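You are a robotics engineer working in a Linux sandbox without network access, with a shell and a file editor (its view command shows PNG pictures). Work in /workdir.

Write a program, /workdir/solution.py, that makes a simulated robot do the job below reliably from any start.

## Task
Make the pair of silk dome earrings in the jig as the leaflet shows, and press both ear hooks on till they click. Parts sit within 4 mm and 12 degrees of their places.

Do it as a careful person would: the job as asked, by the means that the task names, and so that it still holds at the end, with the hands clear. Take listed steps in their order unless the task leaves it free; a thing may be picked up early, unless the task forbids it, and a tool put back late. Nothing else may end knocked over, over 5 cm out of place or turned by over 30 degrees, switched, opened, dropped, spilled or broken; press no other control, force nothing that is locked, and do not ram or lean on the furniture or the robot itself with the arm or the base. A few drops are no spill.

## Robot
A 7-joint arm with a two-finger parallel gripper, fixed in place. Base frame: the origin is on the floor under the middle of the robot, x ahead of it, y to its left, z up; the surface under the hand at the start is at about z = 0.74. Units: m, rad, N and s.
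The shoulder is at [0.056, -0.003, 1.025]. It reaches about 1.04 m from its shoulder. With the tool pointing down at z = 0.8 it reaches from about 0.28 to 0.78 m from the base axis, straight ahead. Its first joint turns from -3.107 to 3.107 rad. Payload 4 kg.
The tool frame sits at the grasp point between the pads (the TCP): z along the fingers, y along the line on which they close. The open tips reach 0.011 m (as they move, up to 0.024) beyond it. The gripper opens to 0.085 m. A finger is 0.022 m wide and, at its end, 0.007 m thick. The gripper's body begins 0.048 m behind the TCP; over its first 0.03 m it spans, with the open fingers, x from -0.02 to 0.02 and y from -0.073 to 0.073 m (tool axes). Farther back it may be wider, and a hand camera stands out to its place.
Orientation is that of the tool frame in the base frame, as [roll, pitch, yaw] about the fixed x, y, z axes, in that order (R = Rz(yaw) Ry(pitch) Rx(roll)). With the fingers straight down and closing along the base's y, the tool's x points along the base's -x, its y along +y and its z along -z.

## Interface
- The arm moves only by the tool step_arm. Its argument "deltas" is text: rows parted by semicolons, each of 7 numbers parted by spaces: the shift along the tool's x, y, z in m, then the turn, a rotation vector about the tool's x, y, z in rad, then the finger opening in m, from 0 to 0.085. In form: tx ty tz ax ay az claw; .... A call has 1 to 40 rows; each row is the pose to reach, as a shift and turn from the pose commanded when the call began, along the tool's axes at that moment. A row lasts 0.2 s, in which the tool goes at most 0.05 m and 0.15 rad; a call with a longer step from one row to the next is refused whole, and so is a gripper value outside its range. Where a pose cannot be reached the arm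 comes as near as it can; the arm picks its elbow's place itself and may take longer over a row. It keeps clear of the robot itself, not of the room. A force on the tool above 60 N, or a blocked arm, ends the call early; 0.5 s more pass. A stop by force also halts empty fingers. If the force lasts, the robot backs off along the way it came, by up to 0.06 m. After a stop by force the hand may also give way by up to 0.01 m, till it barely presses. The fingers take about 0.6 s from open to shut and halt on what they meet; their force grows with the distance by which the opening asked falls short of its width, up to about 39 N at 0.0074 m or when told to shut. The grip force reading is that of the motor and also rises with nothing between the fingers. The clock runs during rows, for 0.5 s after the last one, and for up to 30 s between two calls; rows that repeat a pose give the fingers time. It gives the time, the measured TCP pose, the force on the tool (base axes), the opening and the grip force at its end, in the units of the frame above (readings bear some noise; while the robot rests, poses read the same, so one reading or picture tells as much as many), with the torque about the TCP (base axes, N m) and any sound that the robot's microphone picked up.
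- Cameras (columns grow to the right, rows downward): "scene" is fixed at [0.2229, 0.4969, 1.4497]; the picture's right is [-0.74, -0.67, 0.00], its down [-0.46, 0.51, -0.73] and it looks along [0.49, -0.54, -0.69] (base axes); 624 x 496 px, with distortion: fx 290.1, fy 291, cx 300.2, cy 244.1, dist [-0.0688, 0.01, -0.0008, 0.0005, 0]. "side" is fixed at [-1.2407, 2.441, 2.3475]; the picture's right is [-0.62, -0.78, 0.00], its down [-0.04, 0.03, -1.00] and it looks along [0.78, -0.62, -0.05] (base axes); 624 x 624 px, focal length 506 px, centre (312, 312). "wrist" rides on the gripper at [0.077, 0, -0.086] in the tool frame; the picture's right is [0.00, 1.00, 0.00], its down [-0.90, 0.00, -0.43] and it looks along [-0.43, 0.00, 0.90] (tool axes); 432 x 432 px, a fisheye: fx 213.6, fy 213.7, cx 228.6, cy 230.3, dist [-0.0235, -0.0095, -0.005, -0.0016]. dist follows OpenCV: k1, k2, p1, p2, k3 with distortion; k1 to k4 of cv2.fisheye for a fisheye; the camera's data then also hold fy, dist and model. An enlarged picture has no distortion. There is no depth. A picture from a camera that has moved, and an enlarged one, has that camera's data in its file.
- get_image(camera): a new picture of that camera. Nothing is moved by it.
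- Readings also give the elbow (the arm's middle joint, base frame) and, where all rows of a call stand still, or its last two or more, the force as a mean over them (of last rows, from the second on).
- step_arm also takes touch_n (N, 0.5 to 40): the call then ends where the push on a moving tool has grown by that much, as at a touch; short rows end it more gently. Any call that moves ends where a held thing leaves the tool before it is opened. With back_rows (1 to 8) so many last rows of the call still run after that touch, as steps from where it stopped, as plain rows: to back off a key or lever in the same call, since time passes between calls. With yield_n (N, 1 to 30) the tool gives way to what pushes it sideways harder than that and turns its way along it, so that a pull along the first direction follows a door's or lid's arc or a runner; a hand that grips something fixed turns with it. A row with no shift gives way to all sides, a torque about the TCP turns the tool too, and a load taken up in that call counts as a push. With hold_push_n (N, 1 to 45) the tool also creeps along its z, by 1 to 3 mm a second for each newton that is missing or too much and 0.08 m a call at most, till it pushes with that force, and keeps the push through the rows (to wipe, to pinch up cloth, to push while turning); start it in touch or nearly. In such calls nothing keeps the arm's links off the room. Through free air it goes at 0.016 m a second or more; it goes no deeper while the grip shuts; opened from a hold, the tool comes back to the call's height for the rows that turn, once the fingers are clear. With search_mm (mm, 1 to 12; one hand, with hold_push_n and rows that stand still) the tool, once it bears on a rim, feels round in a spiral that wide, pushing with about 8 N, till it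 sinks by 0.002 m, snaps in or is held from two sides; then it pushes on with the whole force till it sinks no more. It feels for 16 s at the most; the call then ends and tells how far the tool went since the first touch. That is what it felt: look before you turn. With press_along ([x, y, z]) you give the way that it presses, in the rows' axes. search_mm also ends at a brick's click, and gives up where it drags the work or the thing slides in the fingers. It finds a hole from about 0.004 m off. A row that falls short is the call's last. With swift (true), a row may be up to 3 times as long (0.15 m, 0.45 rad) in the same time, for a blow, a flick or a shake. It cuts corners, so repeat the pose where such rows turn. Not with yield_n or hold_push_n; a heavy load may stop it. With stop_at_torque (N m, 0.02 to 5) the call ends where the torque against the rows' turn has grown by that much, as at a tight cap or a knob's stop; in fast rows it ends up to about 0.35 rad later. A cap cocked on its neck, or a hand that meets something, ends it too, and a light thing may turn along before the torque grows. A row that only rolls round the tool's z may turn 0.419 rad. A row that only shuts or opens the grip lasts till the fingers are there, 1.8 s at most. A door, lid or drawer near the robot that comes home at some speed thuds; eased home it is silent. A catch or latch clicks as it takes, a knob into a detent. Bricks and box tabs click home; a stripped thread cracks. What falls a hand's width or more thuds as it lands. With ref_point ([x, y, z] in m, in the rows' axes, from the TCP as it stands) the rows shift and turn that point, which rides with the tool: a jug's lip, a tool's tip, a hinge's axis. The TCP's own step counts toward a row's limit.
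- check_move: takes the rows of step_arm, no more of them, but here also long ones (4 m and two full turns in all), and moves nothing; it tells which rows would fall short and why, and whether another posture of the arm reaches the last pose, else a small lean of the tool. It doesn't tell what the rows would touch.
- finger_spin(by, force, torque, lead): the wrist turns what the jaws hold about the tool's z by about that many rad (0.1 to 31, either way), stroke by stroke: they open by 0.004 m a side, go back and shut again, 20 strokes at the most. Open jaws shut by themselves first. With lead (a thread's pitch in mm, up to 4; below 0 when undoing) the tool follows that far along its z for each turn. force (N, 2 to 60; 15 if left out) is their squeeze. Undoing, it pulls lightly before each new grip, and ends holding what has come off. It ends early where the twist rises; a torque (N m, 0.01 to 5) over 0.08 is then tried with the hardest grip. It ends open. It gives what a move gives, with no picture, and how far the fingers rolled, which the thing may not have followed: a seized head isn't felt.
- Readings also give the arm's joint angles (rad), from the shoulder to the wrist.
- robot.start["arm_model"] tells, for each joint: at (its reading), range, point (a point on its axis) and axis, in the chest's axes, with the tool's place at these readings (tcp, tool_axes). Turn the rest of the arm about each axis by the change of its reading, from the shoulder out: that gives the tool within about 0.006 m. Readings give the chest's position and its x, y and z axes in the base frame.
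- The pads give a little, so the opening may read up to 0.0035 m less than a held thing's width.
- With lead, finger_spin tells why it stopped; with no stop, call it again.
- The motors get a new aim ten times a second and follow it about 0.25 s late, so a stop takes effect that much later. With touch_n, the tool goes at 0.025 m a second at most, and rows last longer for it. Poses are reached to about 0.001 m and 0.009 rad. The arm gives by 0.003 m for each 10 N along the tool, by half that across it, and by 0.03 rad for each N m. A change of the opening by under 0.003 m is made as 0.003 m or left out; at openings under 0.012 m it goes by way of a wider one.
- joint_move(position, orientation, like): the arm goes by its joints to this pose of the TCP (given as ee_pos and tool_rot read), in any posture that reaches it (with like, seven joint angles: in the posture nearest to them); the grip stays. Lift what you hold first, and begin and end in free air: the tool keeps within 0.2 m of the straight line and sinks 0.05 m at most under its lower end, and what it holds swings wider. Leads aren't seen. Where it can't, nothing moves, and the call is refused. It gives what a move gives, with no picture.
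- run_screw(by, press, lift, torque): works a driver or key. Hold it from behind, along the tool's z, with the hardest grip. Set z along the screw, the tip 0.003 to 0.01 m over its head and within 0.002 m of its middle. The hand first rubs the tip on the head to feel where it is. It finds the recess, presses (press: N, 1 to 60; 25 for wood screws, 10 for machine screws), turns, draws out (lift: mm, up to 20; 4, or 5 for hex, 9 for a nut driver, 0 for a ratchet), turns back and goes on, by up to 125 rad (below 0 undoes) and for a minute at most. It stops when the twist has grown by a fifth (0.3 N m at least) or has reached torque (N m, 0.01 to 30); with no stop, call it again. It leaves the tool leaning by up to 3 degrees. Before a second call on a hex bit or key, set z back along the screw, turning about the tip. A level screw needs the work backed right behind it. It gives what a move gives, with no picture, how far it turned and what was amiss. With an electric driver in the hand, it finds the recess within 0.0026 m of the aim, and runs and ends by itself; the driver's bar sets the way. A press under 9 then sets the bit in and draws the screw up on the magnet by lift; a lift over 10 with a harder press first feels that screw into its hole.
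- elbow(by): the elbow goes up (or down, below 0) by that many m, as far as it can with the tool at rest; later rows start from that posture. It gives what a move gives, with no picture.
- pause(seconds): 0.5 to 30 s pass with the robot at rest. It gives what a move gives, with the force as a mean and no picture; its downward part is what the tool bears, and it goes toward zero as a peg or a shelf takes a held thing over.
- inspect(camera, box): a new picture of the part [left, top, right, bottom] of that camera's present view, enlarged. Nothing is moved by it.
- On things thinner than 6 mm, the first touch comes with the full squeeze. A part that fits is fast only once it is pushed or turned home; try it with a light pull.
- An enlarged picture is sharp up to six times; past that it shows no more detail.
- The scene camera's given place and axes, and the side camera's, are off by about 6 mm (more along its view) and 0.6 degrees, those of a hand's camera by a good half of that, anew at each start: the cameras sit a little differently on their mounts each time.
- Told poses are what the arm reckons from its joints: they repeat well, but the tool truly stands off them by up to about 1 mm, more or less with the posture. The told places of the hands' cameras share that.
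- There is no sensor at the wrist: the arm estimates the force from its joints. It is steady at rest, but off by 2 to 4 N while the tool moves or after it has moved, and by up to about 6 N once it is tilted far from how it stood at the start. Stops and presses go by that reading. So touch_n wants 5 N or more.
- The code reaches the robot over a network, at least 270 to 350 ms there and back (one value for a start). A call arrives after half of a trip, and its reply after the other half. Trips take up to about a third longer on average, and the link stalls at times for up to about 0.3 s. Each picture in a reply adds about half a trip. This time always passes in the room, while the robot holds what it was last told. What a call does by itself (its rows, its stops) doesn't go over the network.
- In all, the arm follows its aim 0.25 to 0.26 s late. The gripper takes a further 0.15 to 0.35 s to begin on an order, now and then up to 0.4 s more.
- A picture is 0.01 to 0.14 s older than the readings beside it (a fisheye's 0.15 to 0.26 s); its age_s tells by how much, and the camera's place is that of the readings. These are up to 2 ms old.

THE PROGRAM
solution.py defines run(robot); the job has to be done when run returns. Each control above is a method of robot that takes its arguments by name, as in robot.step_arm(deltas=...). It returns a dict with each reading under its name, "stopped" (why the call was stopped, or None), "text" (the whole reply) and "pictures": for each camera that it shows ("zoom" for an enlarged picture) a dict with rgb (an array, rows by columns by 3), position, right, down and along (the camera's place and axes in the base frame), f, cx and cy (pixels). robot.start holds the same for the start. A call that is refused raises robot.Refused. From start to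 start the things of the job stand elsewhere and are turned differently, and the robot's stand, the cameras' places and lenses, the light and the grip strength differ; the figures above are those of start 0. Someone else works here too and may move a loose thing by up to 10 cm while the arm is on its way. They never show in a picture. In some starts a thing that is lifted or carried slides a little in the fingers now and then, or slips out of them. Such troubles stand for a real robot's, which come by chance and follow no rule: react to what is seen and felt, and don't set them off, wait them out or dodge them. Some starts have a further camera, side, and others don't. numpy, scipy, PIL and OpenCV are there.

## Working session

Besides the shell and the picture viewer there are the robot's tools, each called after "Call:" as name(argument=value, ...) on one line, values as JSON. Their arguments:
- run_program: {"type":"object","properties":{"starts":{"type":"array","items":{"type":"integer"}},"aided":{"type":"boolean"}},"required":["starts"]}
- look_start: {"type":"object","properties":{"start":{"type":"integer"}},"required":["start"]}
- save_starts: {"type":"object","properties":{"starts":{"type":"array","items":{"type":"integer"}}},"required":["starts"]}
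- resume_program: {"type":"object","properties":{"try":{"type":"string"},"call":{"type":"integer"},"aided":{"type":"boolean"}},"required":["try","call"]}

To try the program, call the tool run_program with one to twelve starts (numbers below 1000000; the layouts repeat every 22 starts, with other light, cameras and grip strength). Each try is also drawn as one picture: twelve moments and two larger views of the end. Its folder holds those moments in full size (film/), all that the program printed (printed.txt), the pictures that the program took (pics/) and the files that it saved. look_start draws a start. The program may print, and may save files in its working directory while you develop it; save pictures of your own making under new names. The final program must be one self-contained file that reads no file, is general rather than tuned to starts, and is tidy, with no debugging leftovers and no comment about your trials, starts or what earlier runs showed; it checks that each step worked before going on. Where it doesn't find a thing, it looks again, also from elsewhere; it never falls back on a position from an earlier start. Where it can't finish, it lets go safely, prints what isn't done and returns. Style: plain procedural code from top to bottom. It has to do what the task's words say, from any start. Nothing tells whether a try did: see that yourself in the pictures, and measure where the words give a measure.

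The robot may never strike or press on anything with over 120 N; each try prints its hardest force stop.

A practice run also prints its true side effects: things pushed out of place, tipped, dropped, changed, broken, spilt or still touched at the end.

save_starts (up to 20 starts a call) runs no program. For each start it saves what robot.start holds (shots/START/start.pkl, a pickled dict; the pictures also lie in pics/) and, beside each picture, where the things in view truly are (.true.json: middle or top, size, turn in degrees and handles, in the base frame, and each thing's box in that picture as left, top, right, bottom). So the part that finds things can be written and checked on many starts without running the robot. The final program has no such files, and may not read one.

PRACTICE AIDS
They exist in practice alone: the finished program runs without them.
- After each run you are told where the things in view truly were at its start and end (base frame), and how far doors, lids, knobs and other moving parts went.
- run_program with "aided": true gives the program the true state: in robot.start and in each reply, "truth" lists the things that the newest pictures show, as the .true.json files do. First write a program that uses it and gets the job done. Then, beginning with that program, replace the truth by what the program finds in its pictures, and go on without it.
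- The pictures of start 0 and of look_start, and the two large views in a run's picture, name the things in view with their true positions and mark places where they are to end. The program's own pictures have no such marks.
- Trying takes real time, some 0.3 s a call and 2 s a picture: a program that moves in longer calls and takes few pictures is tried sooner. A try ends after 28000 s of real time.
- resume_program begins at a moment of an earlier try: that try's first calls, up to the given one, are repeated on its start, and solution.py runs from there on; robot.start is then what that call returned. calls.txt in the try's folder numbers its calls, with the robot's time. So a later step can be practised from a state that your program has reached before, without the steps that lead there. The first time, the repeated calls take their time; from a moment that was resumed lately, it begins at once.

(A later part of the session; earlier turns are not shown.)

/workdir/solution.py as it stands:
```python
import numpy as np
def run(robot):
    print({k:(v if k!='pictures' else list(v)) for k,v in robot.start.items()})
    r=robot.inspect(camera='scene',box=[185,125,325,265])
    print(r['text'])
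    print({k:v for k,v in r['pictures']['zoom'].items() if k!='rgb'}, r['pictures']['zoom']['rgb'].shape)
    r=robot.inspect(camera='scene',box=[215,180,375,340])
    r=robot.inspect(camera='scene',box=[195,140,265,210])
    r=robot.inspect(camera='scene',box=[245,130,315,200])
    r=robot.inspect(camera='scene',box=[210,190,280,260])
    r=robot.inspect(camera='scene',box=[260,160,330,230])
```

View /workdir/runs/002_start0/film.png

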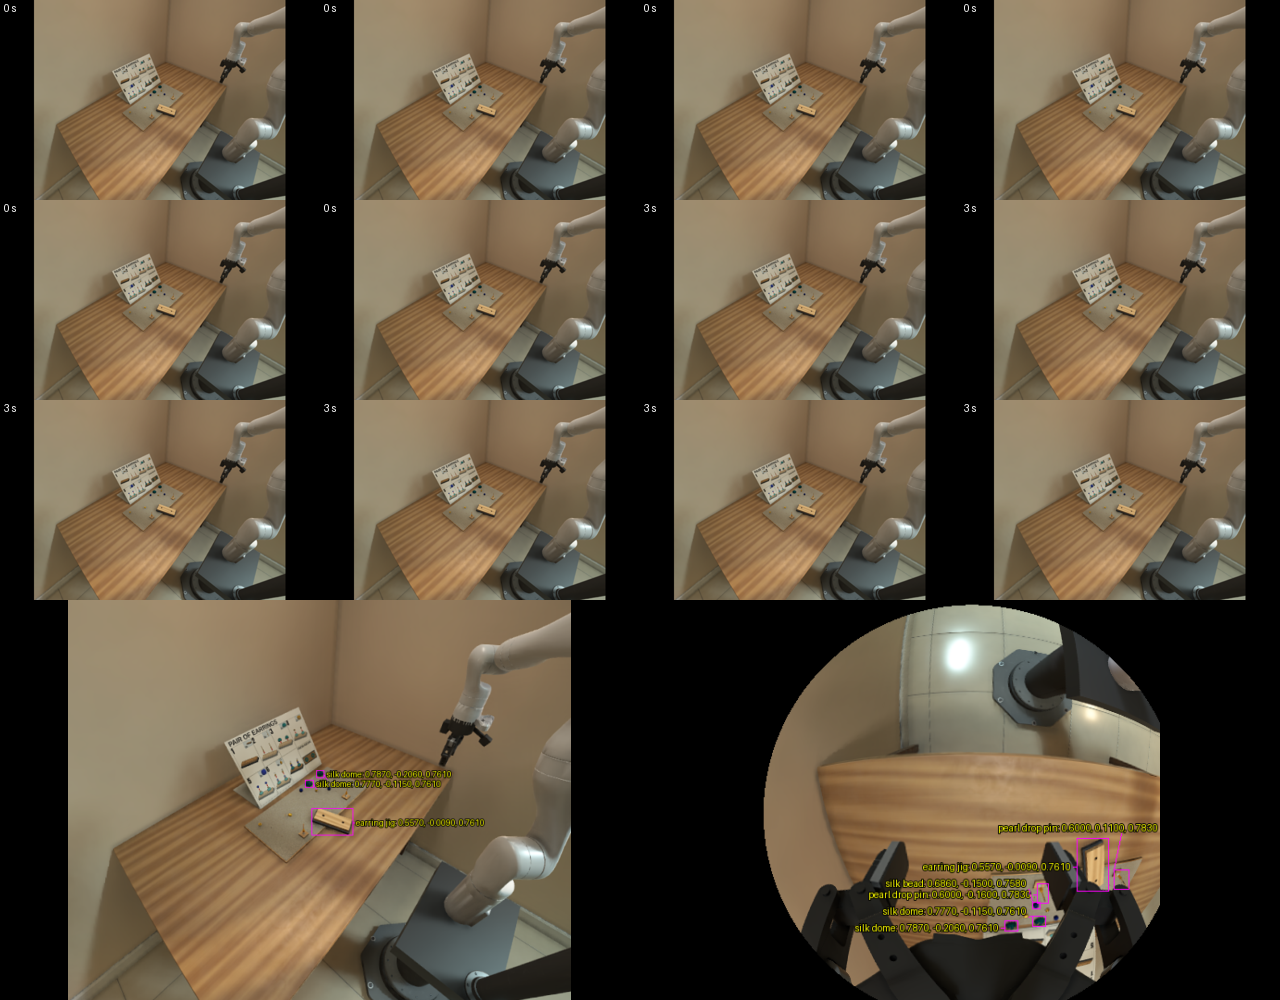

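View /workdir/runs/002_start0/pics/001_zoom.png

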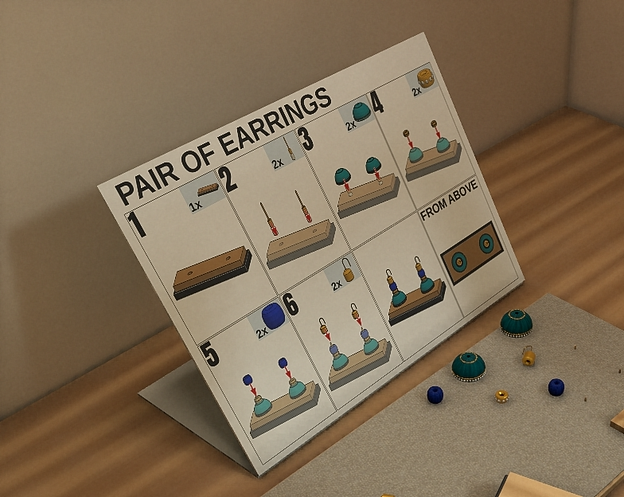

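View /workdir/runs/002_start0/pics/002_zoom.png

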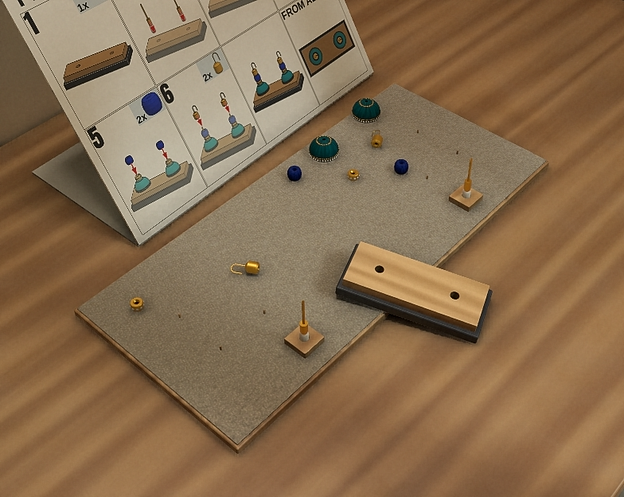

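View /workdir/runs/002_start0/pics/004_zoom.png

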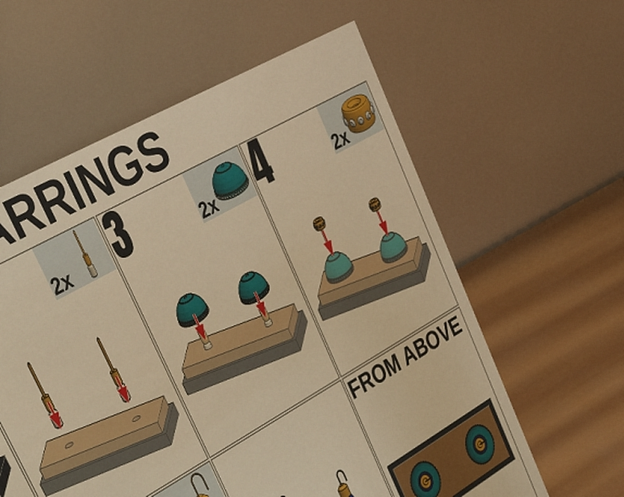

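View /workdir/runs/002_start0/pics/005_zoom.png

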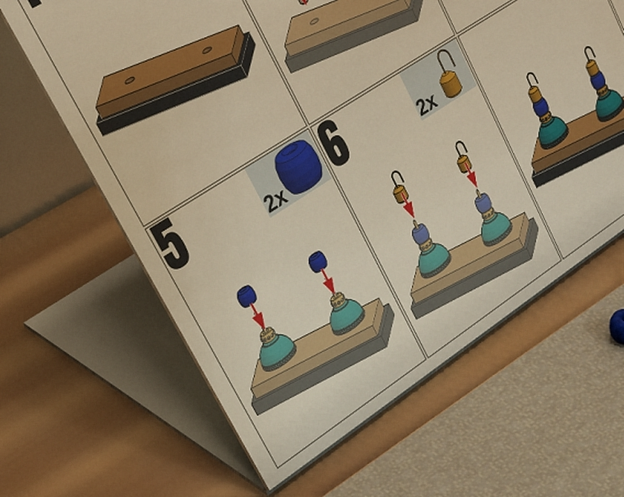

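```bash
cd /workdir; cat > /tmp/a.py <<'E'
import json,pickle,numpy as np
from PIL import Image
ims=[]
for s in range(12):
    st=pickle.load(open(f'shots/{s}/start.pkl','rb'))
    print(s, st['ee_pos'], st['tool_rot'], st['chest position'], st['joint angles'])
    for k,p in st['pictures'].items():
        print('   ',k,{a:(np.round(b,3).tolist() if a!='model' else b) for a,b in p.items() if a!='rgb'},p['rgb'].shape) if k!='side' else None
    for t in json.load(open(f'shots/{s}/pics/000_scene.true.json'))['things']:
        print('      ',t['name'],t['centre'],t['size'],t['yaw'],t['tilt'],t['foot_top_z'])
    ims.append(Image.fromarray(st['pictures']['scene']['rgb']).resize((500,400)))
W=Image.new('RGB',(2000,1200))
for i,im in enumerate(ims): W.paste(im,(i%4*500,i//4*400))
W.save('/tmp/m.png')
E
python3 /tmp/a.py
```

```text
0 [0.3165, -0.329, 1.0037] [-3.141, 0.0, -3.138] [0.0001, 0.0, 1.0248] [-0.897, 0.298, 0.019, 1.642, -0.005, 1.201, -2.222]
    scene {'position': [0.223, 0.497, 1.45], 'right': [-0.744, -0.668, 0.0], 'down': [-0.458, 0.511, -0.727], 'along': [0.486, -0.541, -0.686], 'f': 290.1, 'cx': 300.2, 'cy': 244.1, 'fy': 291.0, 'dist': [-0.069, 0.01, -0.001, 0.0, 0.0], 'model': 'radial', 'age_s': 0.019} (496, 624, 3)
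    wrist {'position': [0.24, -0.329, 1.089], 'right': [-0.002, 1.0, -0.0], 'down': [0.902, 0.002, 0.431], 'along': [0.431, 0.001, -0.902], 'f': 213.6, 'cx': 228.6, 'cy': 230.3, 'fy': 213.7, 'dist': [-0.024, -0.01, -0.005, -0.002], 'model': 'fisheye', 'age_s': 0.167} (432, 432, 3)
       earring jig [0.557, -0.009, 0.761] [0.15, 0.064, 0.023] 22.0 7 [0.74, 0.782]
       pearl drop pin [0.6, 0.11, 0.783] [0.009, 0.009, 0.064] -90.0 0 [0.751, 0.815]
       silk dome [0.787, -0.206, 0.761] [0.036, 0.036, 0.02] -74.0 0 [0.751, 0.772]
       pearl drop pin [0.6, -0.16, 0.783] [0.009, 0.009, 0.064] -90.0 0 [0.751, 0.815]
       silk dome [0.777, -0.115, 0.761] [0.036, 0.036, 0.02] 40.0 0 [0.751, 0.772]
       silk bead [0.686, -0.15, 0.758] [0.018, 0.018, 0.014] -19.0 0 [0.751, 0.765]
1 [0.3814, 0.2563, 1.0127] [-3.14, 0.0, -3.138] [0.0001, 0.0002, 1.0246] [0.468, 0.295, -0.271, 1.632, 0.084, 1.229, 2.391]
    scene {'position': [0.399, 0.497, 1.289], 'right': [-0.982, 0.19, 0.0], 'down': [0.162, 0.836, -0.524], 'along': [-0.099, -0.514, -0.852], 'f': 314.7, 'cx': 300.2, 'cy': 244.1, 'fy': 315.7, 'dist': [-0.069, 0.01, -0.001, 0.0, 0.0], 'model': 'radial', 'age_s': 0.06} (496, 624, 3)
    wrist {'position': [0.304, 0.256, 1.099], 'right': [-0.004, 1.0, -0.002], 'down': [0.903, 0.005, 0.43], 'along': [0.43, 0.001, -0.903], 'f': 213.6, 'cx': 228.6, 'cy': 230.3, 'fy': 213.7, 'dist': [-0.024, -0.01, -0.005, -0.002], 'model': 'fisheye', 'age_s': 0.166} (432, 432, 3)
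       earring jig [0.523, -0.005, 0.762] [0.15, 0.064, 0.023] -179.0 0 [0.751, 0.774]
       pearl drop pin [0.55, 0.16, 0.783] [0.009, 0.009, 0.064] -90.0 0 [0.751, 0.815]
       silk dome [0.725, -0.076, 0.761] [0.036, 0.036, 0.02] 9.0 0 [0.751, 0.772]
       stone spacer [0.625, -0.042, 0.755] [0.014, 0.014, 0.008] -169.0 0 [0.751, 0.759]
       silk bead [0.615, 0.186, 0.758] [0.018, 0.018, 0.014] 8.0 0 [0.751, 0.765]
       pearl drop pin [0.55, -0.11, 0.783] [0.009, 0.009, 0.064] -90.0 0 [0.751, 0.815]
       silk dome [0.644, 0.104, 0.761] [0.036, 0.036, 0.02] -129.0 0 [0.751, 0.771]
       stone spacer [0.621, -0.155, 0.755] [0.014, 0.014, 0.008] -7.0 0 [0.751, 0.759]
       silk bead [0.709, -0.134, 0.758] [0.018, 0.018, 0.014] -42.0 0 [0.751, 0.765]
       ear hook [0.676, 0.01, 0.757] [0.016, 0.014, 0.029] 163.0 90 [0.748, 0.766]
       ear hook [0.755, 0.019, 0.75] [0.016, 0.014, 0.029] -90.0 72 [0.739, 0.761]
       earring board [0.635, 0.025, 0.749] [0.52, 0.24, 0.019] -90.0 0 [0.74, 0.759]
2 [0.4324, -0.1184, 1.0841] [3.14, 0.001, -3.14] [0.0002, -0.0001, 1.025] [0.218, 0.208, 0.668, 1.541, -0.131, 1.438, -2.683]
    scene {'position': [0.399, 0.496, 1.29], 'right': [-0.989, 0.149, 0.0], 'down': [0.099, 0.658, -0.746], 'along': [-0.111, -0.738, -0.666], 'f': 277.4, 'cx': 300.2, 'cy': 244.1, 'fy': 278.3, 'dist': [-0.069, 0.01, -0.001, 0.0, 0.0], 'model': 'radial', 'age_s': 0.055} (496, 624, 3)
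    wrist {'position': [0.355, -0.118, 1.17], 'right': [0.0, 1.0, 0.002], 'down': [0.902, -0.001, 0.431], 'along': [0.431, 0.001, -0.902], 'f': 213.6, 'cx': 228.6, 'cy': 230.3, 'fy': 213.7, 'dist': [-0.024, -0.01, -0.005, -0.002], 'model': 'fisheye', 'age_s': 0.241} (432, 432, 3)
       earring jig [0.515, 0.113, 0.762] [0.15, 0.064, 0.023] 145.0 8 [0.74, 0.784]
       pearl drop pin [0.55, 0.21, 0.783] [0.009, 0.009, 0.064] -90.0 0 [0.751, 0.815]
       silk dome [0.671, 0.258, 0.761] [0.036, 0.036, 0.02] -96.0 0 [0.751, 0.771]
       stone spacer [0.723, -0.048, 0.755] [0.014, 0.014, 0.008] 155.0 0 [0.751, 0.759]
       silk bead [0.748, 0.159, 0.758] [0.018, 0.018, 0.014] 95.0 0 [0.751, 0.765]
       pearl drop pin [0.55, -0.06, 0.783] [0.009, 0.009, 0.064] -90.0 0 [0.751, 0.815]
       silk dome [0.671, 0.036, 0.761] [0.036, 0.036, 0.02] 32.0 0 [0.751, 0.771]
       stone spacer [0.733, 0.067, 0.755] [0.014, 0.014, 0.008] -44.0 0 [0.751, 0.759]
       silk bead [0.608, -0.002, 0.758] [0.018, 0.018, 0.014] -134.0 0 [0.751, 0.765]
       ear hook [0.697, 0.213, 0.757] [0.016, 0.014, 0.029] 60.0 90 [0.748, 0.766]
       ear hook [0.754, -0.131, 0.757] [0.016, 0.014, 0.029] 115.0 90 [0.748, 0.766]
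       earring board [0.635, 0.075, 0.749] [0.52, 0.24, 0.019] -90.0 0 [0.74, 0.759]
3 [0.4551, -0.0656, 1.0766] [3.142, 0.0, 3.14] [0.0002, 0.0003, 1.0249] [2.049, -0.726, 1.421, 1.541, 0.721, 1.693, 2.567]
    scene {'position': [0.403, 0.646, 1.291], 'right': [-0.768, -0.641, 0.0], 'down': [-0.277, 0.332, -0.902], 'along': [0.578, -0.692, -0.432], 'f': 332.2, 'cx': 300.2, 'cy': 244.1, 'fy': 333.2, 'dist': [-0.069, 0.01, -0.001, 0.0, 0.0], 'model': 'radial', 'age_s': 0.095} (496, 624, 3)
    wrist {'position': [0.378, -0.065, 1.162], 'right': [0.002, 1.0, -0.0], 'down': [0.903, -0.001, 0.431], 'along': [0.431, -0.001, -0.903], 'f': 213.6, 'cx': 228.6, 'cy': 230.3, 'fy': 213.7, 'dist': [-0.024, -0.01, -0.005, -0.002], 'model': 'fisheye', 'age_s': 0.175} (432, 432, 3)
       earring jig [0.556, -0.033, 0.761] [0.15, 0.064, 0.023] -126.0 8 [0.74, 0.782]
       pearl drop pin [0.6, 0.11, 0.783] [0.009, 0.009, 0.064] -90.0 0 [0.751, 0.815]
       silk dome [0.744, 0.189, 0.761] [0.036, 0.036, 0.02] -85.0 0 [0.751, 0.772]
       stone spacer [0.827, 0.17, 0.744] [0.014, 0.014, 0.008] -70.0 180 [0.74, 0.748]
       silk bead [0.795, 0.189, 0.758] [0.018, 0.018, 0.014] -172.0 0 [0.751, 0.765]
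       pearl drop pin [0.6, -0.16, 0.783] [0.009, 0.009, 0.064] -90.0 0 [0.751, 0.815]
       silk dome [0.71, -0.015, 0.761] [0.036, 0.036, 0.02] -113.0 0 [0.751, 0.771]
       stone spacer [0.662, 0.065, 0.755] [0.014, 0.014, 0.008] -76.0 0 [0.751, 0.759]
       silk bead [0.739, -0.091, 0.758] [0.018, 0.018, 0.014] 163.0 0 [0.751, 0.765]
       ear hook [0.78, 0.059, 0.757] [0.016, 0.014, 0.029] 105.0 90 [0.748, 0.766]
       ear hook [0.791, -0.05, 0.757] [0.016, 0.014, 0.029] 60.0 90 [0.748, 0.766]
       earring board [0.685, -0.025, 0.749] [0.52, 0.24, 0.019] -90.0 0 [0.74, 0.759]
4 [0.5215, 0.1524, 1.0888] [-3.142, 0.0, 3.142] [-0.0001, -0.0, 1.0248] [-0.093, 0.517, -0.747, 1.166, 0.342, 1.581, 2.56]
    scene {'position': [0.051, 0.646, 1.29], 'right': [-0.944, -0.328, 0.0], 'down': [-0.214, 0.616, -0.758], 'along': [0.249, -0.716, -0.652], 'f': 277.2, 'cx': 300.2, 'cy': 244.1, 'fy': 278.1, 'dist': [-0.069, 0.01, -0.001, 0.0, 0.0], 'model': 'radial', 'age_s': 0.039} (496, 624, 3)
    wrist {'position': [0.445, 0.152, 1.174], 'right': [-0.002, 1.0, 0.001], 'down': [0.902, 0.001, 0.432], 'along': [0.432, 0.002, -0.902], 'f': 213.6, 'cx': 228.6, 'cy': 230.3, 'fy': 213.7, 'dist': [-0.024, -0.01, -0.005, -0.002], 'model': 'fisheye', 'age_s': 0.237} (432, 432, 3)
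       earring jig [0.49, 0.043, 0.762] [0.15, 0.064, 0.023] -121.0 0 [0.751, 0.774]
       pearl drop pin [0.5, 0.21, 0.783] [0.009, 0.009, 0.064] -90.0 0 [0.751, 0.815]
       silk dome [0.664, 0.147, 0.761] [0.036, 0.036, 0.02] -26.0 0 [0.751, 0.772]
       silk bead [0.66, -0.047, 0.758] [0.018, 0.018, 0.014] 103.0 0 [0.751, 0.765]
       pearl drop pin [0.5, -0.06, 0.783] [0.009, 0.009, 0.064] -90.0 0 [0.751, 0.815]
       silk dome [0.687, -0.126, 0.761] [0.036, 0.036, 0.02] -43.0 0 [0.751, 0.772]
       silk bead [0.614, -0.125, 0.758] [0.018, 0.018, 0.014] 114.0 5 [0.75, 0.766]
       ear hook [0.564, -0.067, 0.757] [0.016, 0.014, 0.029] -140.0 90 [0.748, 0.766]
       earring board [0.585, 0.075, 0.749] [0.52, 0.24, 0.019] -90.0 0 [0.74, 0.759]
       earring leaflet [0.87, 0.039, 0.873] [0.42, 0.193, 0.265] -91.0 0 [0.74, 1.005]
5 [0.4412, 0.2846, 1.0151] [3.139, 0.002, -3.14] [0.0002, -0.0, 1.0248] [0.428, 0.447, -0.328, 1.41, 0.145, 1.307, 2.381]
    scene {'position': [0.223, -0.497, 1.45], 'right': [0.644, -0.765, 0.0], 'down': [-0.506, -0.426, -0.75], 'along': [0.574, 0.483, -0.661], 'f': 277.8, 'cx': 300.2, 'cy': 244.1, 'fy': 278.6, 'dist': [-0.069, 0.01, -0.001, 0.0, 0.0], 'model': 'radial', 'age_s': 0.025} (496, 624, 3)
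    wrist {'position': [0.364, 0.285, 1.101], 'right': [-0.001, 1.0, 0.0], 'down': [0.902, 0.0, 0.432], 'along': [0.432, 0.001, -0.902], 'f': 213.6, 'cx': 228.6, 'cy': 230.3, 'fy': 213.7, 'dist': [-0.024, -0.01, -0.005, -0.002], 'model': 'fisheye', 'age_s': 0.155} (432, 432, 3)
       earring jig [0.537, -0.103, 0.762] [0.15, 0.064, 0.023] 50.0 0 [0.751, 0.774]
       pearl drop pin [0.55, 0.06, 0.783] [0.009, 0.009, 0.064] -90.0 0 [0.751, 0.815]
       silk dome [0.732, 0.001, 0.761] [0.036, 0.036, 0.02] -119.0 0 [0.751, 0.772]
       silk bead [0.729, -0.079, 0.758] [0.018, 0.018, 0.014] -103.0 0 [0.751, 0.765]
       pearl drop pin [0.55, -0.21, 0.783] [0.009, 0.009, 0.064] -90.0 0 [0.751, 0.815]
       silk dome [0.674, -0.292, 0.761] [0.036, 0.036, 0.02] -55.0 0 [0.751, 0.771]
       stone spacer [0.636, -0.11, 0.755] [0.014, 0.014, 0.008] -44.0 0 [0.751, 0.759]
       silk bead [0.743, -0.201, 0.758] [0.018, 0.018, 0.014] 129.0 0 [0.751, 0.765]
       ear hook [0.68, -0.096, 0.757] [0.016, 0.014, 0.029] -29.0 90 [0.748, 0.766]
6 [0.3633, 0.2827, 0.9969] [3.14, 0.0, 3.141] [0.0, -0.0001, 1.0249] [0.667, 0.304, -0.105, 1.663, 0.033, 1.176, 2.363]
    scene {'position': [0.052, -0.495, 1.292], 'right': [0.931, -0.364, 0.0], 'down': [-0.077, -0.196, -0.978], 'along': [0.356, 0.91, -0.21], 'f': 307.5, 'cx': 300.2, 'cy': 244.1, 'fy': 308.5, 'dist': [-0.069, 0.01, -0.001, 0.0, 0.0], 'model': 'radial', 'age_s': 0.085} (496, 624, 3)
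    wrist {'position': [0.286, 0.282, 1.082], 'right': [0.001, 1.0, 0.002], 'down': [0.902, -0.002, 0.431], 'along': [0.431, 0.001, -0.902], 'f': 213.6, 'cx': 228.6, 'cy': 230.3, 'fy': 213.7, 'dist': [-0.024, -0.01, -0.005, -0.002], 'model': 'fisheye', 'age_s': 0.218} (432, 432, 3)
       earring jig [0.59, 0.022, 0.762] [0.15, 0.064, 0.023] 17.0 0 [0.751, 0.774]
       pearl drop pin [0.6, 0.16, 0.783] [0.009, 0.009, 0.064] -90.0 0 [0.751, 0.815]
       silk dome [0.66, 0.162, 0.761] [0.036, 0.036, 0.02] 130.0 0 [0.751, 0.771]
       silk bead [0.723, 0.231, 0.758] [0.018, 0.018, 0.014] 3.0 0 [0.751, 0.765]
       pearl drop pin [0.6, -0.11, 0.783] [0.009, 0.009, 0.064] -90.0 0 [0.751, 0.815]
       silk dome [0.713, -0.017, 0.761] [0.036, 0.036, 0.02] -111.0 0 [0.751, 0.771]
       stone spacer [0.688, -0.134, 0.755] [0.014, 0.014, 0.008] -169.0 0 [0.751, 0.759]
       silk bead [0.737, -0.172, 0.758] [0.018, 0.018, 0.014] -159.0 0 [0.751, 0.765]
       ear hook [0.797, 0.045, 0.757] [0.016, 0.014, 0.029] 87.0 90 [0.748, 0.766]
       ear hook [0.775, 0.091, 0.757] [0.016, 0.014, 0.029] 44.0 90 [0.748, 0.766]
7 [0.4575, -0.2927, 1.0299] [-3.14, -0.003, -3.138] [0.0, 0.0002, 1.0247] [-0.377, 0.471, 0.424, 1.325, -0.188, 1.386, -2.344]
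    scene {'position': [0.401, 0.644, 1.292], 'right': [-0.971, -0.238, 0.0], 'down': [-0.057, 0.23, -0.971], 'along': [0.232, -0.943, -0.237], 'f': 321.6, 'cx': 300.2, 'cy': 244.1, 'fy': 322.6, 'dist': [-0.069, 0.01, -0.001, 0.0, 0.0], 'model': 'radial', 'age_s': 0.107} (496, 624, 3)
    wrist {'position': [0.381, -0.292, 1.116], 'right': [-0.004, 1.0, 0.001], 'down': [0.904, 0.003, 0.428], 'along': [0.428, 0.002, -0.904], 'f': 213.6, 'cx': 228.6, 'cy': 230.3, 'fy': 213.7, 'dist': [-0.024, -0.01, -0.005, -0.002], 'model': 'fisheye', 'age_s': 0.195} (432, 432, 3)
       earring jig [0.633, -0.091, 0.762] [0.15, 0.064, 0.023] 87.0 0 [0.751, 0.774]
       pearl drop pin [0.6, 0.06, 0.783] [0.009, 0.009, 0.064] -90.0 0 [0.751, 0.815]
       silk dome [0.759, 0.123, 0.761] [0.036, 0.036, 0.02] 91.0 0 [0.751, 0.771]
       stone spacer [0.667, 0.076, 0.755] [0.014, 0.014, 0.008] -126.0 0 [0.751, 0.759]
       silk bead [0.745, -0.065, 0.758] [0.018, 0.018, 0.014] 174.0 0 [0.751, 0.765]
       pearl drop pin [0.6, -0.21, 0.783] [0.009, 0.009, 0.064] -90.0 0 [0.751, 0.815]
       silk dome [0.703, -0.172, 0.761] [0.036, 0.036, 0.02] 83.0 0 [0.751, 0.771]
       silk bead [0.778, -0.087, 0.758] [0.018, 0.018, 0.014] 96.0 0 [0.751, 0.765]
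       ear hook [0.817, -0.142, 0.754] [0.016, 0.014, 0.029] -135.0 0 [0.74, 0.769]
       earring board [0.685, -0.075, 0.749] [0.52, 0.24, 0.019] -90.0 0 [0.74, 0.759]
8 [0.4593, -0.018, 1.0879] [3.136, -0.003, 3.136] [0.0001, 0.0, 1.0248] [2.183, -0.756, 1.365, 1.51, 0.747, 1.756, 2.414]
    scene {'position': [0.402, -0.496, 1.29], 'right': [0.93, -0.368, 0.0], 'down': [-0.224, -0.566, -0.793], 'along': [0.292, 0.738, -0.609], 'f': 299.6, 'cx': 300.2, 'cy': 244.1, 'fy': 300.5, 'dist': [-0.069, 0.01, -0.001, 0.0, 0.0], 'model': 'radial', 'age_s': 0.02} (496, 624, 3)
    wrist {'position': [0.383, -0.018, 1.174], 'right': [0.005, 1.0, 0.005], 'down': [0.904, -0.006, 0.427], 'along': [0.427, 0.002, -0.904], 'f': 213.6, 'cx': 228.6, 'cy': 230.3, 'fy': 213.7, 'dist': [-0.024, -0.01, -0.005, -0.002], 'model': 'fisheye', 'age_s': 0.178} (432, 432, 3)
       earring jig [0.511, 0.052, 0.761] [0.15, 0.064, 0.023] 85.0 15 [0.74, 0.782]
       pearl drop pin [0.55, 0.16, 0.783] [0.009, 0.009, 0.064] -90.0 0 [0.751, 0.815]
       silk dome [0.63, -0.025, 0.761] [0.036, 0.036, 0.02] 174.0 0 [0.751, 0.771]
       stone spacer [0.61, -0.101, 0.755] [0.014, 0.014, 0.008] -78.0 0 [0.751, 0.759]
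       silk bead [0.685, 0.132, 0.758] [0.018, 0.018, 0.014] 115.0 0 [0.751, 0.765]
       pearl drop pin [0.55, -0.11, 0.783] [0.009, 0.009, 0.064] -90.0 0 [0.751, 0.815]
       silk dome [0.697, -0.141, 0.761] [0.036, 0.036, 0.02] 89.0 0 [0.751, 0.772]
       stone spacer [0.697, 0.002, 0.755] [0.014, 0.014, 0.008] -139.0 0 [0.751, 0.759]
       silk bead [0.723, -0.096, 0.758] [0.018, 0.018, 0.014] -19.0 0 [0.751, 0.765]
       ear hook [0.769, -0.131, 0.748] [0.016, 0.014, 0.029] 39.0 90 [0.738, 0.758]
       earring board [0.635, 0.025, 0.749] [0.52, 0.24, 0.019] -90.0 0 [0.74, 0.759]
9 [0.4627, -0.3201, 1.0247] [-3.141, 0.0, -3.14] [-0.0, -0.0002, 1.0248] [-0.48, 0.517, 0.337, 1.257, -0.166, 1.396, -2.335]
    scene {'position': [0.402, 0.496, 1.291], 'right': [-0.875, -0.484, 0.0], 'down': [-0.224, 0.405, -0.886], 'along': [0.429, -0.776, -0.463], 'f': 343.0, 'cx': 300.2, 'cy': 244.1, 'fy': 344.1, 'dist': [-0.069, 0.01, -0.001, 0.0, 0.0], 'model': 'radial', 'age_s': 0.097} (496, 624, 3)
    wrist {'position': [0.386, -0.32, 1.11], 'right': [-0.001, 1.0, -0.0], 'down': [0.903, 0.002, 0.43], 'along': [0.43, 0.0, -0.903], 'f': 213.6, 'cx': 228.6, 'cy': 230.3, 'fy': 213.7, 'dist': [-0.024, -0.01, -0.005, -0.002], 'model': 'fisheye', 'age_s': 0.217} (432, 432, 3)
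       earring jig [0.569, -0.195, 0.762] [0.15, 0.064, 0.023] -180.0 0 [0.751, 0.774]
       pearl drop pin [0.6, 0.01, 0.783] [0.009, 0.009, 0.064] -90.0 0 [0.751, 0.815]
       silk dome [0.8, -0.217, 0.761] [0.036, 0.036, 0.02] -81.0 0 [0.751, 0.772]
       stone spacer [0.761, 0.012, 0.755] [0.014, 0.014, 0.008] 155.0 0 [0.751, 0.759]
       silk bead [0.74, -0.031, 0.758] [0.018, 0.018, 0.014] 57.0 0 [0.751, 0.765]
       pearl drop pin [0.6, -0.26, 0.783] [0.009, 0.009, 0.064] -90.0 0 [0.751, 0.815]
       silk dome [0.786, -0.067, 0.761] [0.036, 0.036, 0.02] 90.0 0 [0.751, 0.772]
       stone spacer [0.692, -0.025, 0.755] [0.014, 0.014, 0.008] 0.0 0 [0.751, 0.759]
       silk bead [0.701, -0.181, 0.758] [0.018, 0.018, 0.014] -29.0 0 [0.751, 0.765]
       ear hook [0.771, 0.05, 0.757] [0.016, 0.014, 0.029] -77.0 90 [0.748, 0.766]
       ear hook [0.666, -0.111, 0.757] [0.016, 0.014, 0.029] -14.0 90 [0.748, 0.766]
       earring board [0.685, -0.125, 0.749] [0.52, 0.24, 0.019] -90.0 0 [0.74, 0.759]
10 [0.4389, -0.2641, 1.0582] [3.141, -0.002, -3.14] [0.0, 0.0002, 1.0248] [-0.314, 0.38, 0.452, 1.372, -0.164, 1.426, -2.379]
    scene {'position': [0.399, 0.496, 1.29], 'right': [-0.974, 0.226, 0.0], 'down': [0.145, 0.625, -0.767], 'along': [-0.173, -0.747, -0.642], 'f': 273.9, 'cx': 300.2, 'cy': 244.1, 'fy': 274.7, 'dist': [-0.069, 0.01, -0.001, 0.0, 0.0], 'model': 'radial', 'age_s': 0.048} (496, 624, 3)
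    wrist {'position': [0.362, -0.264, 1.144], 'right': [-0.002, 1.0, 0.0], 'down': [0.902, 0.002, 0.431], 'along': [0.431, 0.001, -0.902], 'f': 213.6, 'cx': 228.6, 'cy': 230.3, 'fy': 213.7, 'dist': [-0.024, -0.01, -0.005, -0.002], 'model': 'fisheye', 'age_s': 0.232} (432, 432, 3)
       earring jig [0.719, -0.293, 0.76] [0.15, 0.064, 0.023] -2.0 15 [0.74, 0.78]
       pearl drop pin [0.55, 0.11, 0.783] [0.009, 0.009, 0.064] -90.0 0 [0.751, 0.815]
       silk dome [0.7, -0.181, 0.761] [0.036, 0.036, 0.02] 167.0 0 [0.751, 0.771]
       stone spacer [0.618, 0.01, 0.755] [0.014, 0.014, 0.008] 58.0 0 [0.751, 0.759]
       silk bead [0.685, 0.029, 0.758] [0.018, 0.018, 0.014] 32.0 0 [0.751, 0.765]
       pearl drop pin [0.55, -0.16, 0.783] [0.009, 0.009, 0.064] -90.0 0 [0.751, 0.815]
       silk dome [0.665, -0.096, 0.761] [0.036, 0.036, 0.02] -76.0 0 [0.751, 0.771]
       silk bead [0.739, -0.035, 0.758] [0.018, 0.018, 0.014] 103.0 0 [0.751, 0.765]
       ear hook [0.672, -0.049, 0.757] [0.016, 0.014, 0.029] -111.0 90 [0.748, 0.766]
       ear hook [0.733, -0.099, 0.757] [0.016, 0.014, 0.029] -78.0 90 [0.748, 0.766]
       earring board [0.635, -0.025, 0.749] [0.52, 0.24, 0.019] -90.0 0 [0.74, 0.759]
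11 [0.3569, -0.29, 1.0549] [3.14, 0.004, 3.141] [-0.0001, 0.0001, 1.0247] [-0.747, 0.257, 0.044, 1.529, -0.014, 1.354, -2.349]
    scene {'position': [0.401, -0.498, 1.448], 'right': [0.81, -0.586, 0.0], 'down': [-0.54, -0.747, -0.388], 'along': [0.227, 0.315, -0.922], 'f': 314.5, 'cx': 300.2, 'cy': 244.1, 'fy': 315.4, 'dist': [-0.069, 0.01, -0.001, 0.0, 0.0], 'model': 'radial', 'age_s': 0.04} (496, 624, 3)
    wrist {'position': [0.28, -0.29, 1.14], 'right': [-0.001, 1.0, 0.002], 'down': [0.901, 0.0, 0.434], 'along': [0.434, 0.002, -0.901], 'f': 213.6, 'cx': 228.6, 'cy': 230.3, 'fy': 213.7, 'dist': [-0.024, -0.01, -0.005, -0.002], 'model': 'fisheye', 'age_s': 0.188} (432, 432, 3)
       earring jig [0.533, 0.077, 0.762] [0.15, 0.064, 0.023] -176.0 0 [0.751, 0.774]
       pearl drop pin [0.55, 0.16, 0.783] [0.009, 0.009, 0.064] -90.0 0 [0.751, 0.815]
       silk dome [0.674, 0.127, 0.761] [0.036, 0.036, 0.02] -109.0 0 [0.751, 0.771]
       silk bead [0.713, 0.048, 0.758] [0.018, 0.018, 0.014] 174.0 0 [0.751, 0.765]
       pearl drop pin [0.55, -0.11, 0.783] [0.009, 0.009, 0.064] -90.0 0 [0.751, 0.815]
       silk dome [0.748, -0.047, 0.761] [0.036, 0.036, 0.02] -28.0 0 [0.751, 0.772]
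       silk bead [0.774, 0.058, 0.748] [0.018, 0.018, 0.014] 95.0 96 [0.736, 0.76]
       ear hook [0.667, -0.095, 0.757] [0.016, 0.014, 0.029] -140.0 90 [0.748, 0.766]
       ear hook [0.718, -0.118, 0.757] [0.016, 0.014, 0.029] 141.0 90 [0.748, 0.766]
```

View /tmp/m.png

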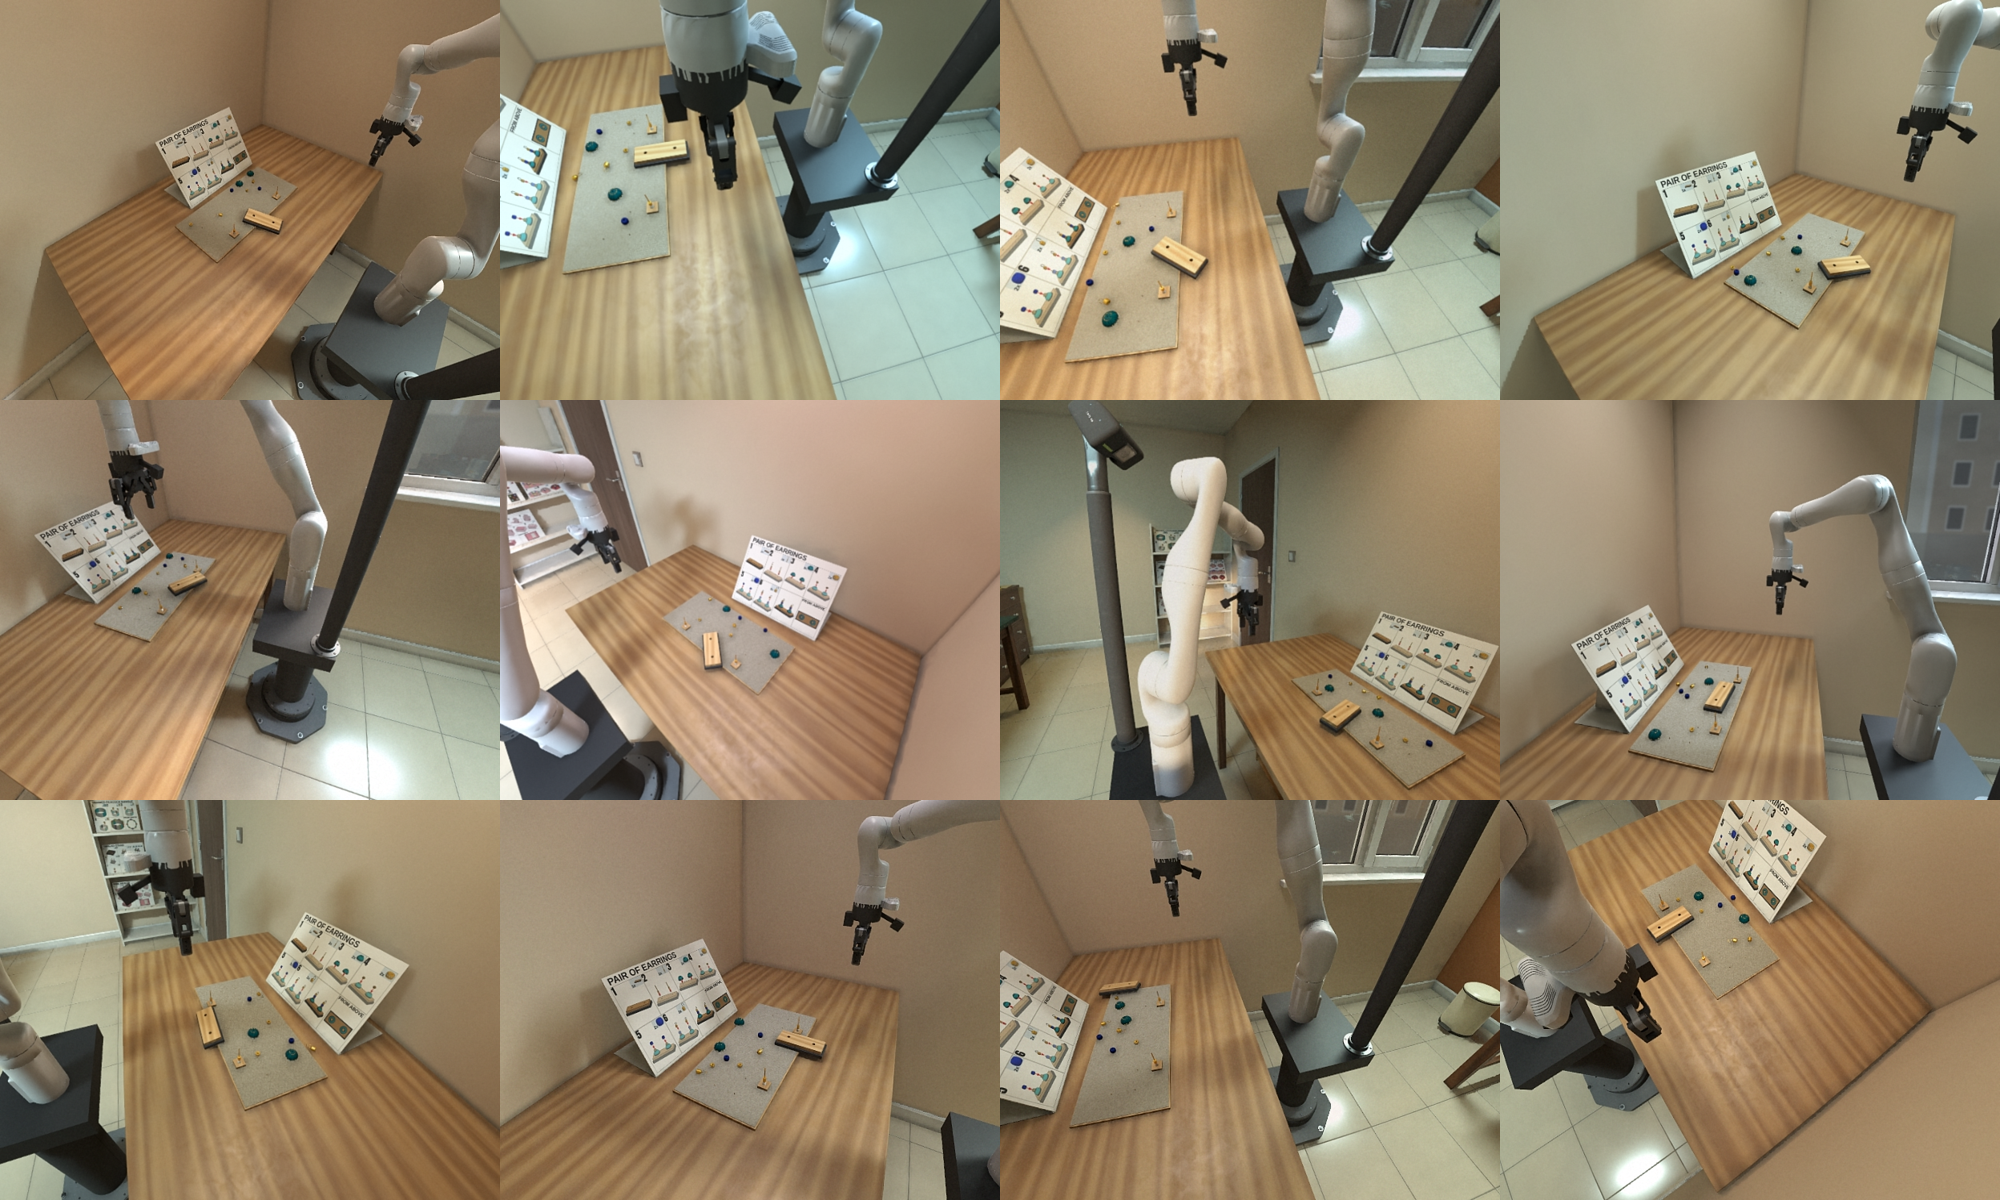

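```bash
cd /workdir; mkdir -p dev; cat > dev/base0.py <<'E'
import numpy as np, time, pickle
from scipy.spatial.transform import Rotation as Rot
S={}
def pose(r): return np.array(r['ee_pos'],float), Rot.from_euler('xyz',r['tool_rot']).as_matrix()
def init(robot):
    S['r']=robot.start; S['p'],S['R']=pose(robot.start); S['g']=min(0.085,robot.start['grip_width']); S['robot']=robot
def down(yaw=0,tilt=0,az=0):
    R=Rot.from_euler('z',yaw,degrees=True).as_matrix()@np.diag([-1.,1,-1])
    a=np.radians(az)
    return Rot.from_rotvec(np.radians(tilt)*np.array([np.sin(a),-np.cos(a),0])).as_matrix()@R
def move(p=None,R=None,g=None,step=0.045,hold=0,**kw):
    p=S['p'] if p is None else np.array(p,float); R=S['R'] if R is None else R; g=S['g'] if g is None else g
    d=S['R'].T@(p-S['p']); w=Rot.from_matrix(S['R'].T@R).as_rotvec()
    n=int(max(1,np.ceil(np.linalg.norm(d)/step),np.ceil(np.linalg.norm(w)/0.14)))
    rows=[np.r_[d*k/n,w*k/n,g] for k in range(1,n+1)]+[np.r_[d,w,g]]*hold
    t=time.time()
    r=S['robot'].step_arm(deltas=';'.join(' '.join('%.5f'%v for v in row) for row in rows),**kw)
    S['r']=r; S['g']=g
    pm,Rm=pose(r)
    print('move',np.round(p,4),'err mm',np.round((pm-p)*1e3,1),'rot',np.round(Rot.from_matrix(R.T@Rm).as_rotvec(),3),'F',r['force'],'w',r['grip_width'],r['grip_force'],'stop',r['stopped'],list(r.get('pictures',{})),'t',r['time'],'real %.1f'%(time.time()-t))
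    if r['stopped']: S['p'],S['R']=pm,Rm
    else: S['p'],S['R']=p,R
    return r
W=dict(f=213.6,fy=213.7,cx=228.6,cy=230.3,dist=[-0.0235,-0.0095,-0.005,-0.0016])
def wrist_px(P):
    p,R=pose(S['r'])
    q=R.T@(np.array(P)-p)-np.array([0.077,0,-0.086])
    x=q[1]; y=q@[-0.9023,0,-0.431]; z=q@[-0.431,0,0.9023]
    r=np.hypot(x,y); th=np.arctan2(r,z); k=W['dist']
    td=th*(1+k[0]*th**2+k[1]*th**4+k[2]*th**6+k[3]*th**8)
    return W['cx']+W['f']*td*x/r, W['cy']+W['fy']*td*y/r
def zoom(P,half=36):
    u,v=wrist_px(P); t=time.time()
    r=S['robot'].inspect(camera='wrist',box=[int(u-half),int(v-half),int(u+half),int(v+half)])
    z=r['pictures']['zoom']
    print('zoom',round(u),round(v),z['rgb'].shape,{k:np.round(v,4).tolist() for k,v in z.items() if k!='rgb'},r['text'],'real %.1f'%(time.time()-t))
    return r
E
cat dev/base0.py > solution.py; cat >> solution.py <<'E'
def run(robot):
    init(robot)
    r=move([0.55,0.0,0.95],down())
    print(r['text']); print(r.keys())
    for t in r['truth']: print(t)
    # camera on far side, tilted to look at the leaflet
    r=move([0.68,-0.1,0.93],down(0,35,0))
    zoom([0.85,-0.16,0.80],45)
    zoom([0.85,-0.06,0.80],45)
    for P in ([0.625,-0.042,0.755],[0.676,0.01,0.757],[0.644,0.104,0.761],[0.615,0.186,0.758],[0.55,0.16,0.783]):
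        move(np.array(P)+[0,0,0.06],down())
        zoom(P)
    move([0.523,-0.005,0.85],down())
    zoom([0.523,-0.005,0.774],70)
    r=robot.inspect(camera='scene',box=[200,60,400,260])
E
```

```text
(no output)
```

Call:
run_program(starts=[1], aided=true)

```text
start 1: the program ran to its end; ended at 20 s after 17 calls; force stops 0; side effects: none; picture: runs/003_start1/film.png
truly, at the start (base frame, m): earring jig middle [0.523, -0.005, 0.762], turned -179.0 degrees; pearl drop pin middle [0.55, 0.16, 0.783], turned -90.0 degrees; silk dome middle [0.725, -0.076, 0.761], turned 9.0 degrees; stone spacer middle [0.625, -0.042, 0.755], turned -169.0 degrees; silk bead middle [0.615, 0.186, 0.758], turned 8.0 degrees; pearl drop pin middle [0.55, -0.11, 0.783], turned -90.0 degrees; silk dome middle [0.644, 0.104, 0.761], turned -129.0 degrees; stone spacer middle [0.621, -0.155, 0.755], turned -7.0 degrees; silk bead middle [0.709, -0.134, 0.758], turned -42.0 degrees; ear hook middle [0.676, 0.01, 0.757], turned 163.0 degrees; ear hook middle [0.755, 0.019, 0.75], turned -90.0 degrees; earring board middle [0.635, 0.025, 0.749], turned -90.0 degrees
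truly, at the end (base frame, m): earring jig middle [0.523, -0.005, 0.762], turned -179.0 degrees; pearl drop pin middle [0.55, 0.16, 0.783], turned -90.0 degrees; silk dome middle [0.725, -0.076, 0.761], turned 9.0 degrees; stone spacer middle [0.625, -0.042, 0.755], turned -169.0 degrees; silk bead middle [0.615, 0.186, 0.758], turned 8.0 degrees; pearl drop pin middle [0.55, -0.11, 0.783], turned -90.0 degrees; silk dome middle [0.644, 0.104, 0.761], turned -129.0 degrees; stone spacer middle [0.621, -0.155, 0.755], turned -7.0 degrees; silk bead middle [0.709, -0.134, 0.758], turned -42.0 degrees; ear hook middle [0.676, 0.01, 0.757], turned 163.0 degrees; ear hook middle [0.755, 0.019, 0.75], turned -90.0 degrees; earring board middle [0.635, 0.025, 0.749], turned -90.0 degrees; earring leaflet middle [0.907, 0.037, 0.873], turned -86.0 degrees; peacock lamp board middle [0.69, 0.025, 0.461], turned -90.0 degrees
d cy of its own real 0.9
move [ 0.625 -0.042  0.815] err mm [ 0.1 -1.   0.3] rot [-0.    -0.004 -0.   ] F [-0.6, -0.4, 0.2] w 0.085 0.1 stop None [] t 8.7 real 2.5
zoom 230 238 (432, 432, 3) {'position': [0.548, -0.0427, 0.9007], 'right': [-0.0003, 1.0, -0.0001], 'down': [0.9008, 0.0003, 0.4342], 'along': [0.4342, 0.0001, -0.9008], 'f': 1248.8, 'cx': 213.4, 'cy': 168.8, 'age_s': 0.182} 5.85 times; it has an f, cx and cy of its own real 0.8
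move [0.676 0.01  0.817] err mm [-0.1 -0.1 -0.5] rot [-0.001  0.001  0.   ] F [0.5, 0.4, 0.3] w 0.085 0.0 stop None [] t 10.6 real 1.3
zoom 229 239 (432, 432, 3) {'position': [0.599, 0.01, 0.9024], 'right': [-0.0005, 1.0, 0.0011], 'down': [0.9026, 0.0, 0.4304], 'along': [0.4304, 0.0012, -0.9026], 'f': 1246.5, 'cx': 219.4, 'cy': 162.9, 'age_s': 0.178} 5.84 times; it has an f, cx and cy of its own real 1.1
move [0.644 0.104 0.821] err mm [-0.3 -0.4 -0.1] rot [ 0.002 -0.002 -0.002] F [0.1, -1.1, 0.0] w 0.085 0.2 stop None [] t 12.7 real 1.5
zoom 229 239 (432, 432, 3) {'position': [0.567, 0.1034, 0.9065], 'right': [-0.0011, 1.0, 0.0008], 'down': [0.9023, 0.0007, 0.4311], 'along': [0.4311, 0.0011, -0.9023], 'f': 1248.8, 'cx': 213.4, 'cy': 162.4, 'age_s': 0.184} 5.85 times; it has an f, cx and cy of its own real 0.8
move [0.615 0.186 0.818] err mm [ 0.4 -1.  -0.1] rot [ 0.004 -0.003  0.002] F [1.6, -1.8, -0.9] w 0.085 0.1 stop None [] t 14.5 real 1.3
zoom 230 238 (432, 432, 3) {'position': [0.5381, 0.1856, 0.9035], 'right': [-0.0009, 1.0, 0.0004], 'down': [0.9021, 0.0007, 0.4315], 'along': [0.4315, 0.0008, -0.9021], 'f': 1248.8, 'cx': 207.1, 'cy': 168.8, 'age_s': 0.169} 5.85 times; it has an f, cx and cy of its own real 0.7
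move [0.55  0.16  0.843] err mm [ 1.1 -0.2  0.1] rot [0. 0. 0.] F [-0.2, -0.2, -0.4] w 0.085 0.1 stop None [] t 17.0 real 1.8
zoom 229 237 (432, 432, 3) {'position': [0.4741, 0.1601, 0.929], 'right': [-0.0005, 1.0, 0.0012], 'down': [0.9023, -0.0, 0.4312], 'along': [0.4312, 0.0013, -0.9023], 'f': 1251.1, 'cx': 219.4, 'cy': 175.1, 'age_s': 0.163} 5.86 times; it has an f, cx and cy of its own real 1.1
move [ 0.523 -0.005  0.85 ] err mm [ 0.9 -0.9  0.1] rot [-0.004 -0.002 -0.002] F [1.1, -1.1, -0.6] w 0.085 0.1 stop None [] t 19.2 real 1.7
zoom 229 229 (432, 432, 3) {'position': [0.4471, -0.0051, 0.9354], 'right': [-0.0008, 1.0, 0.0015], 'down': [0.9024, 0.0, 0.4309], 'along': [0.4309, 0.0017, -0.9024], 'f': 605.4, 'cx': 214.7, 'cy': 223.3, 'age_s': 0.166} 2.83 times; it has an f, cx and cy of its own real 0.8
```

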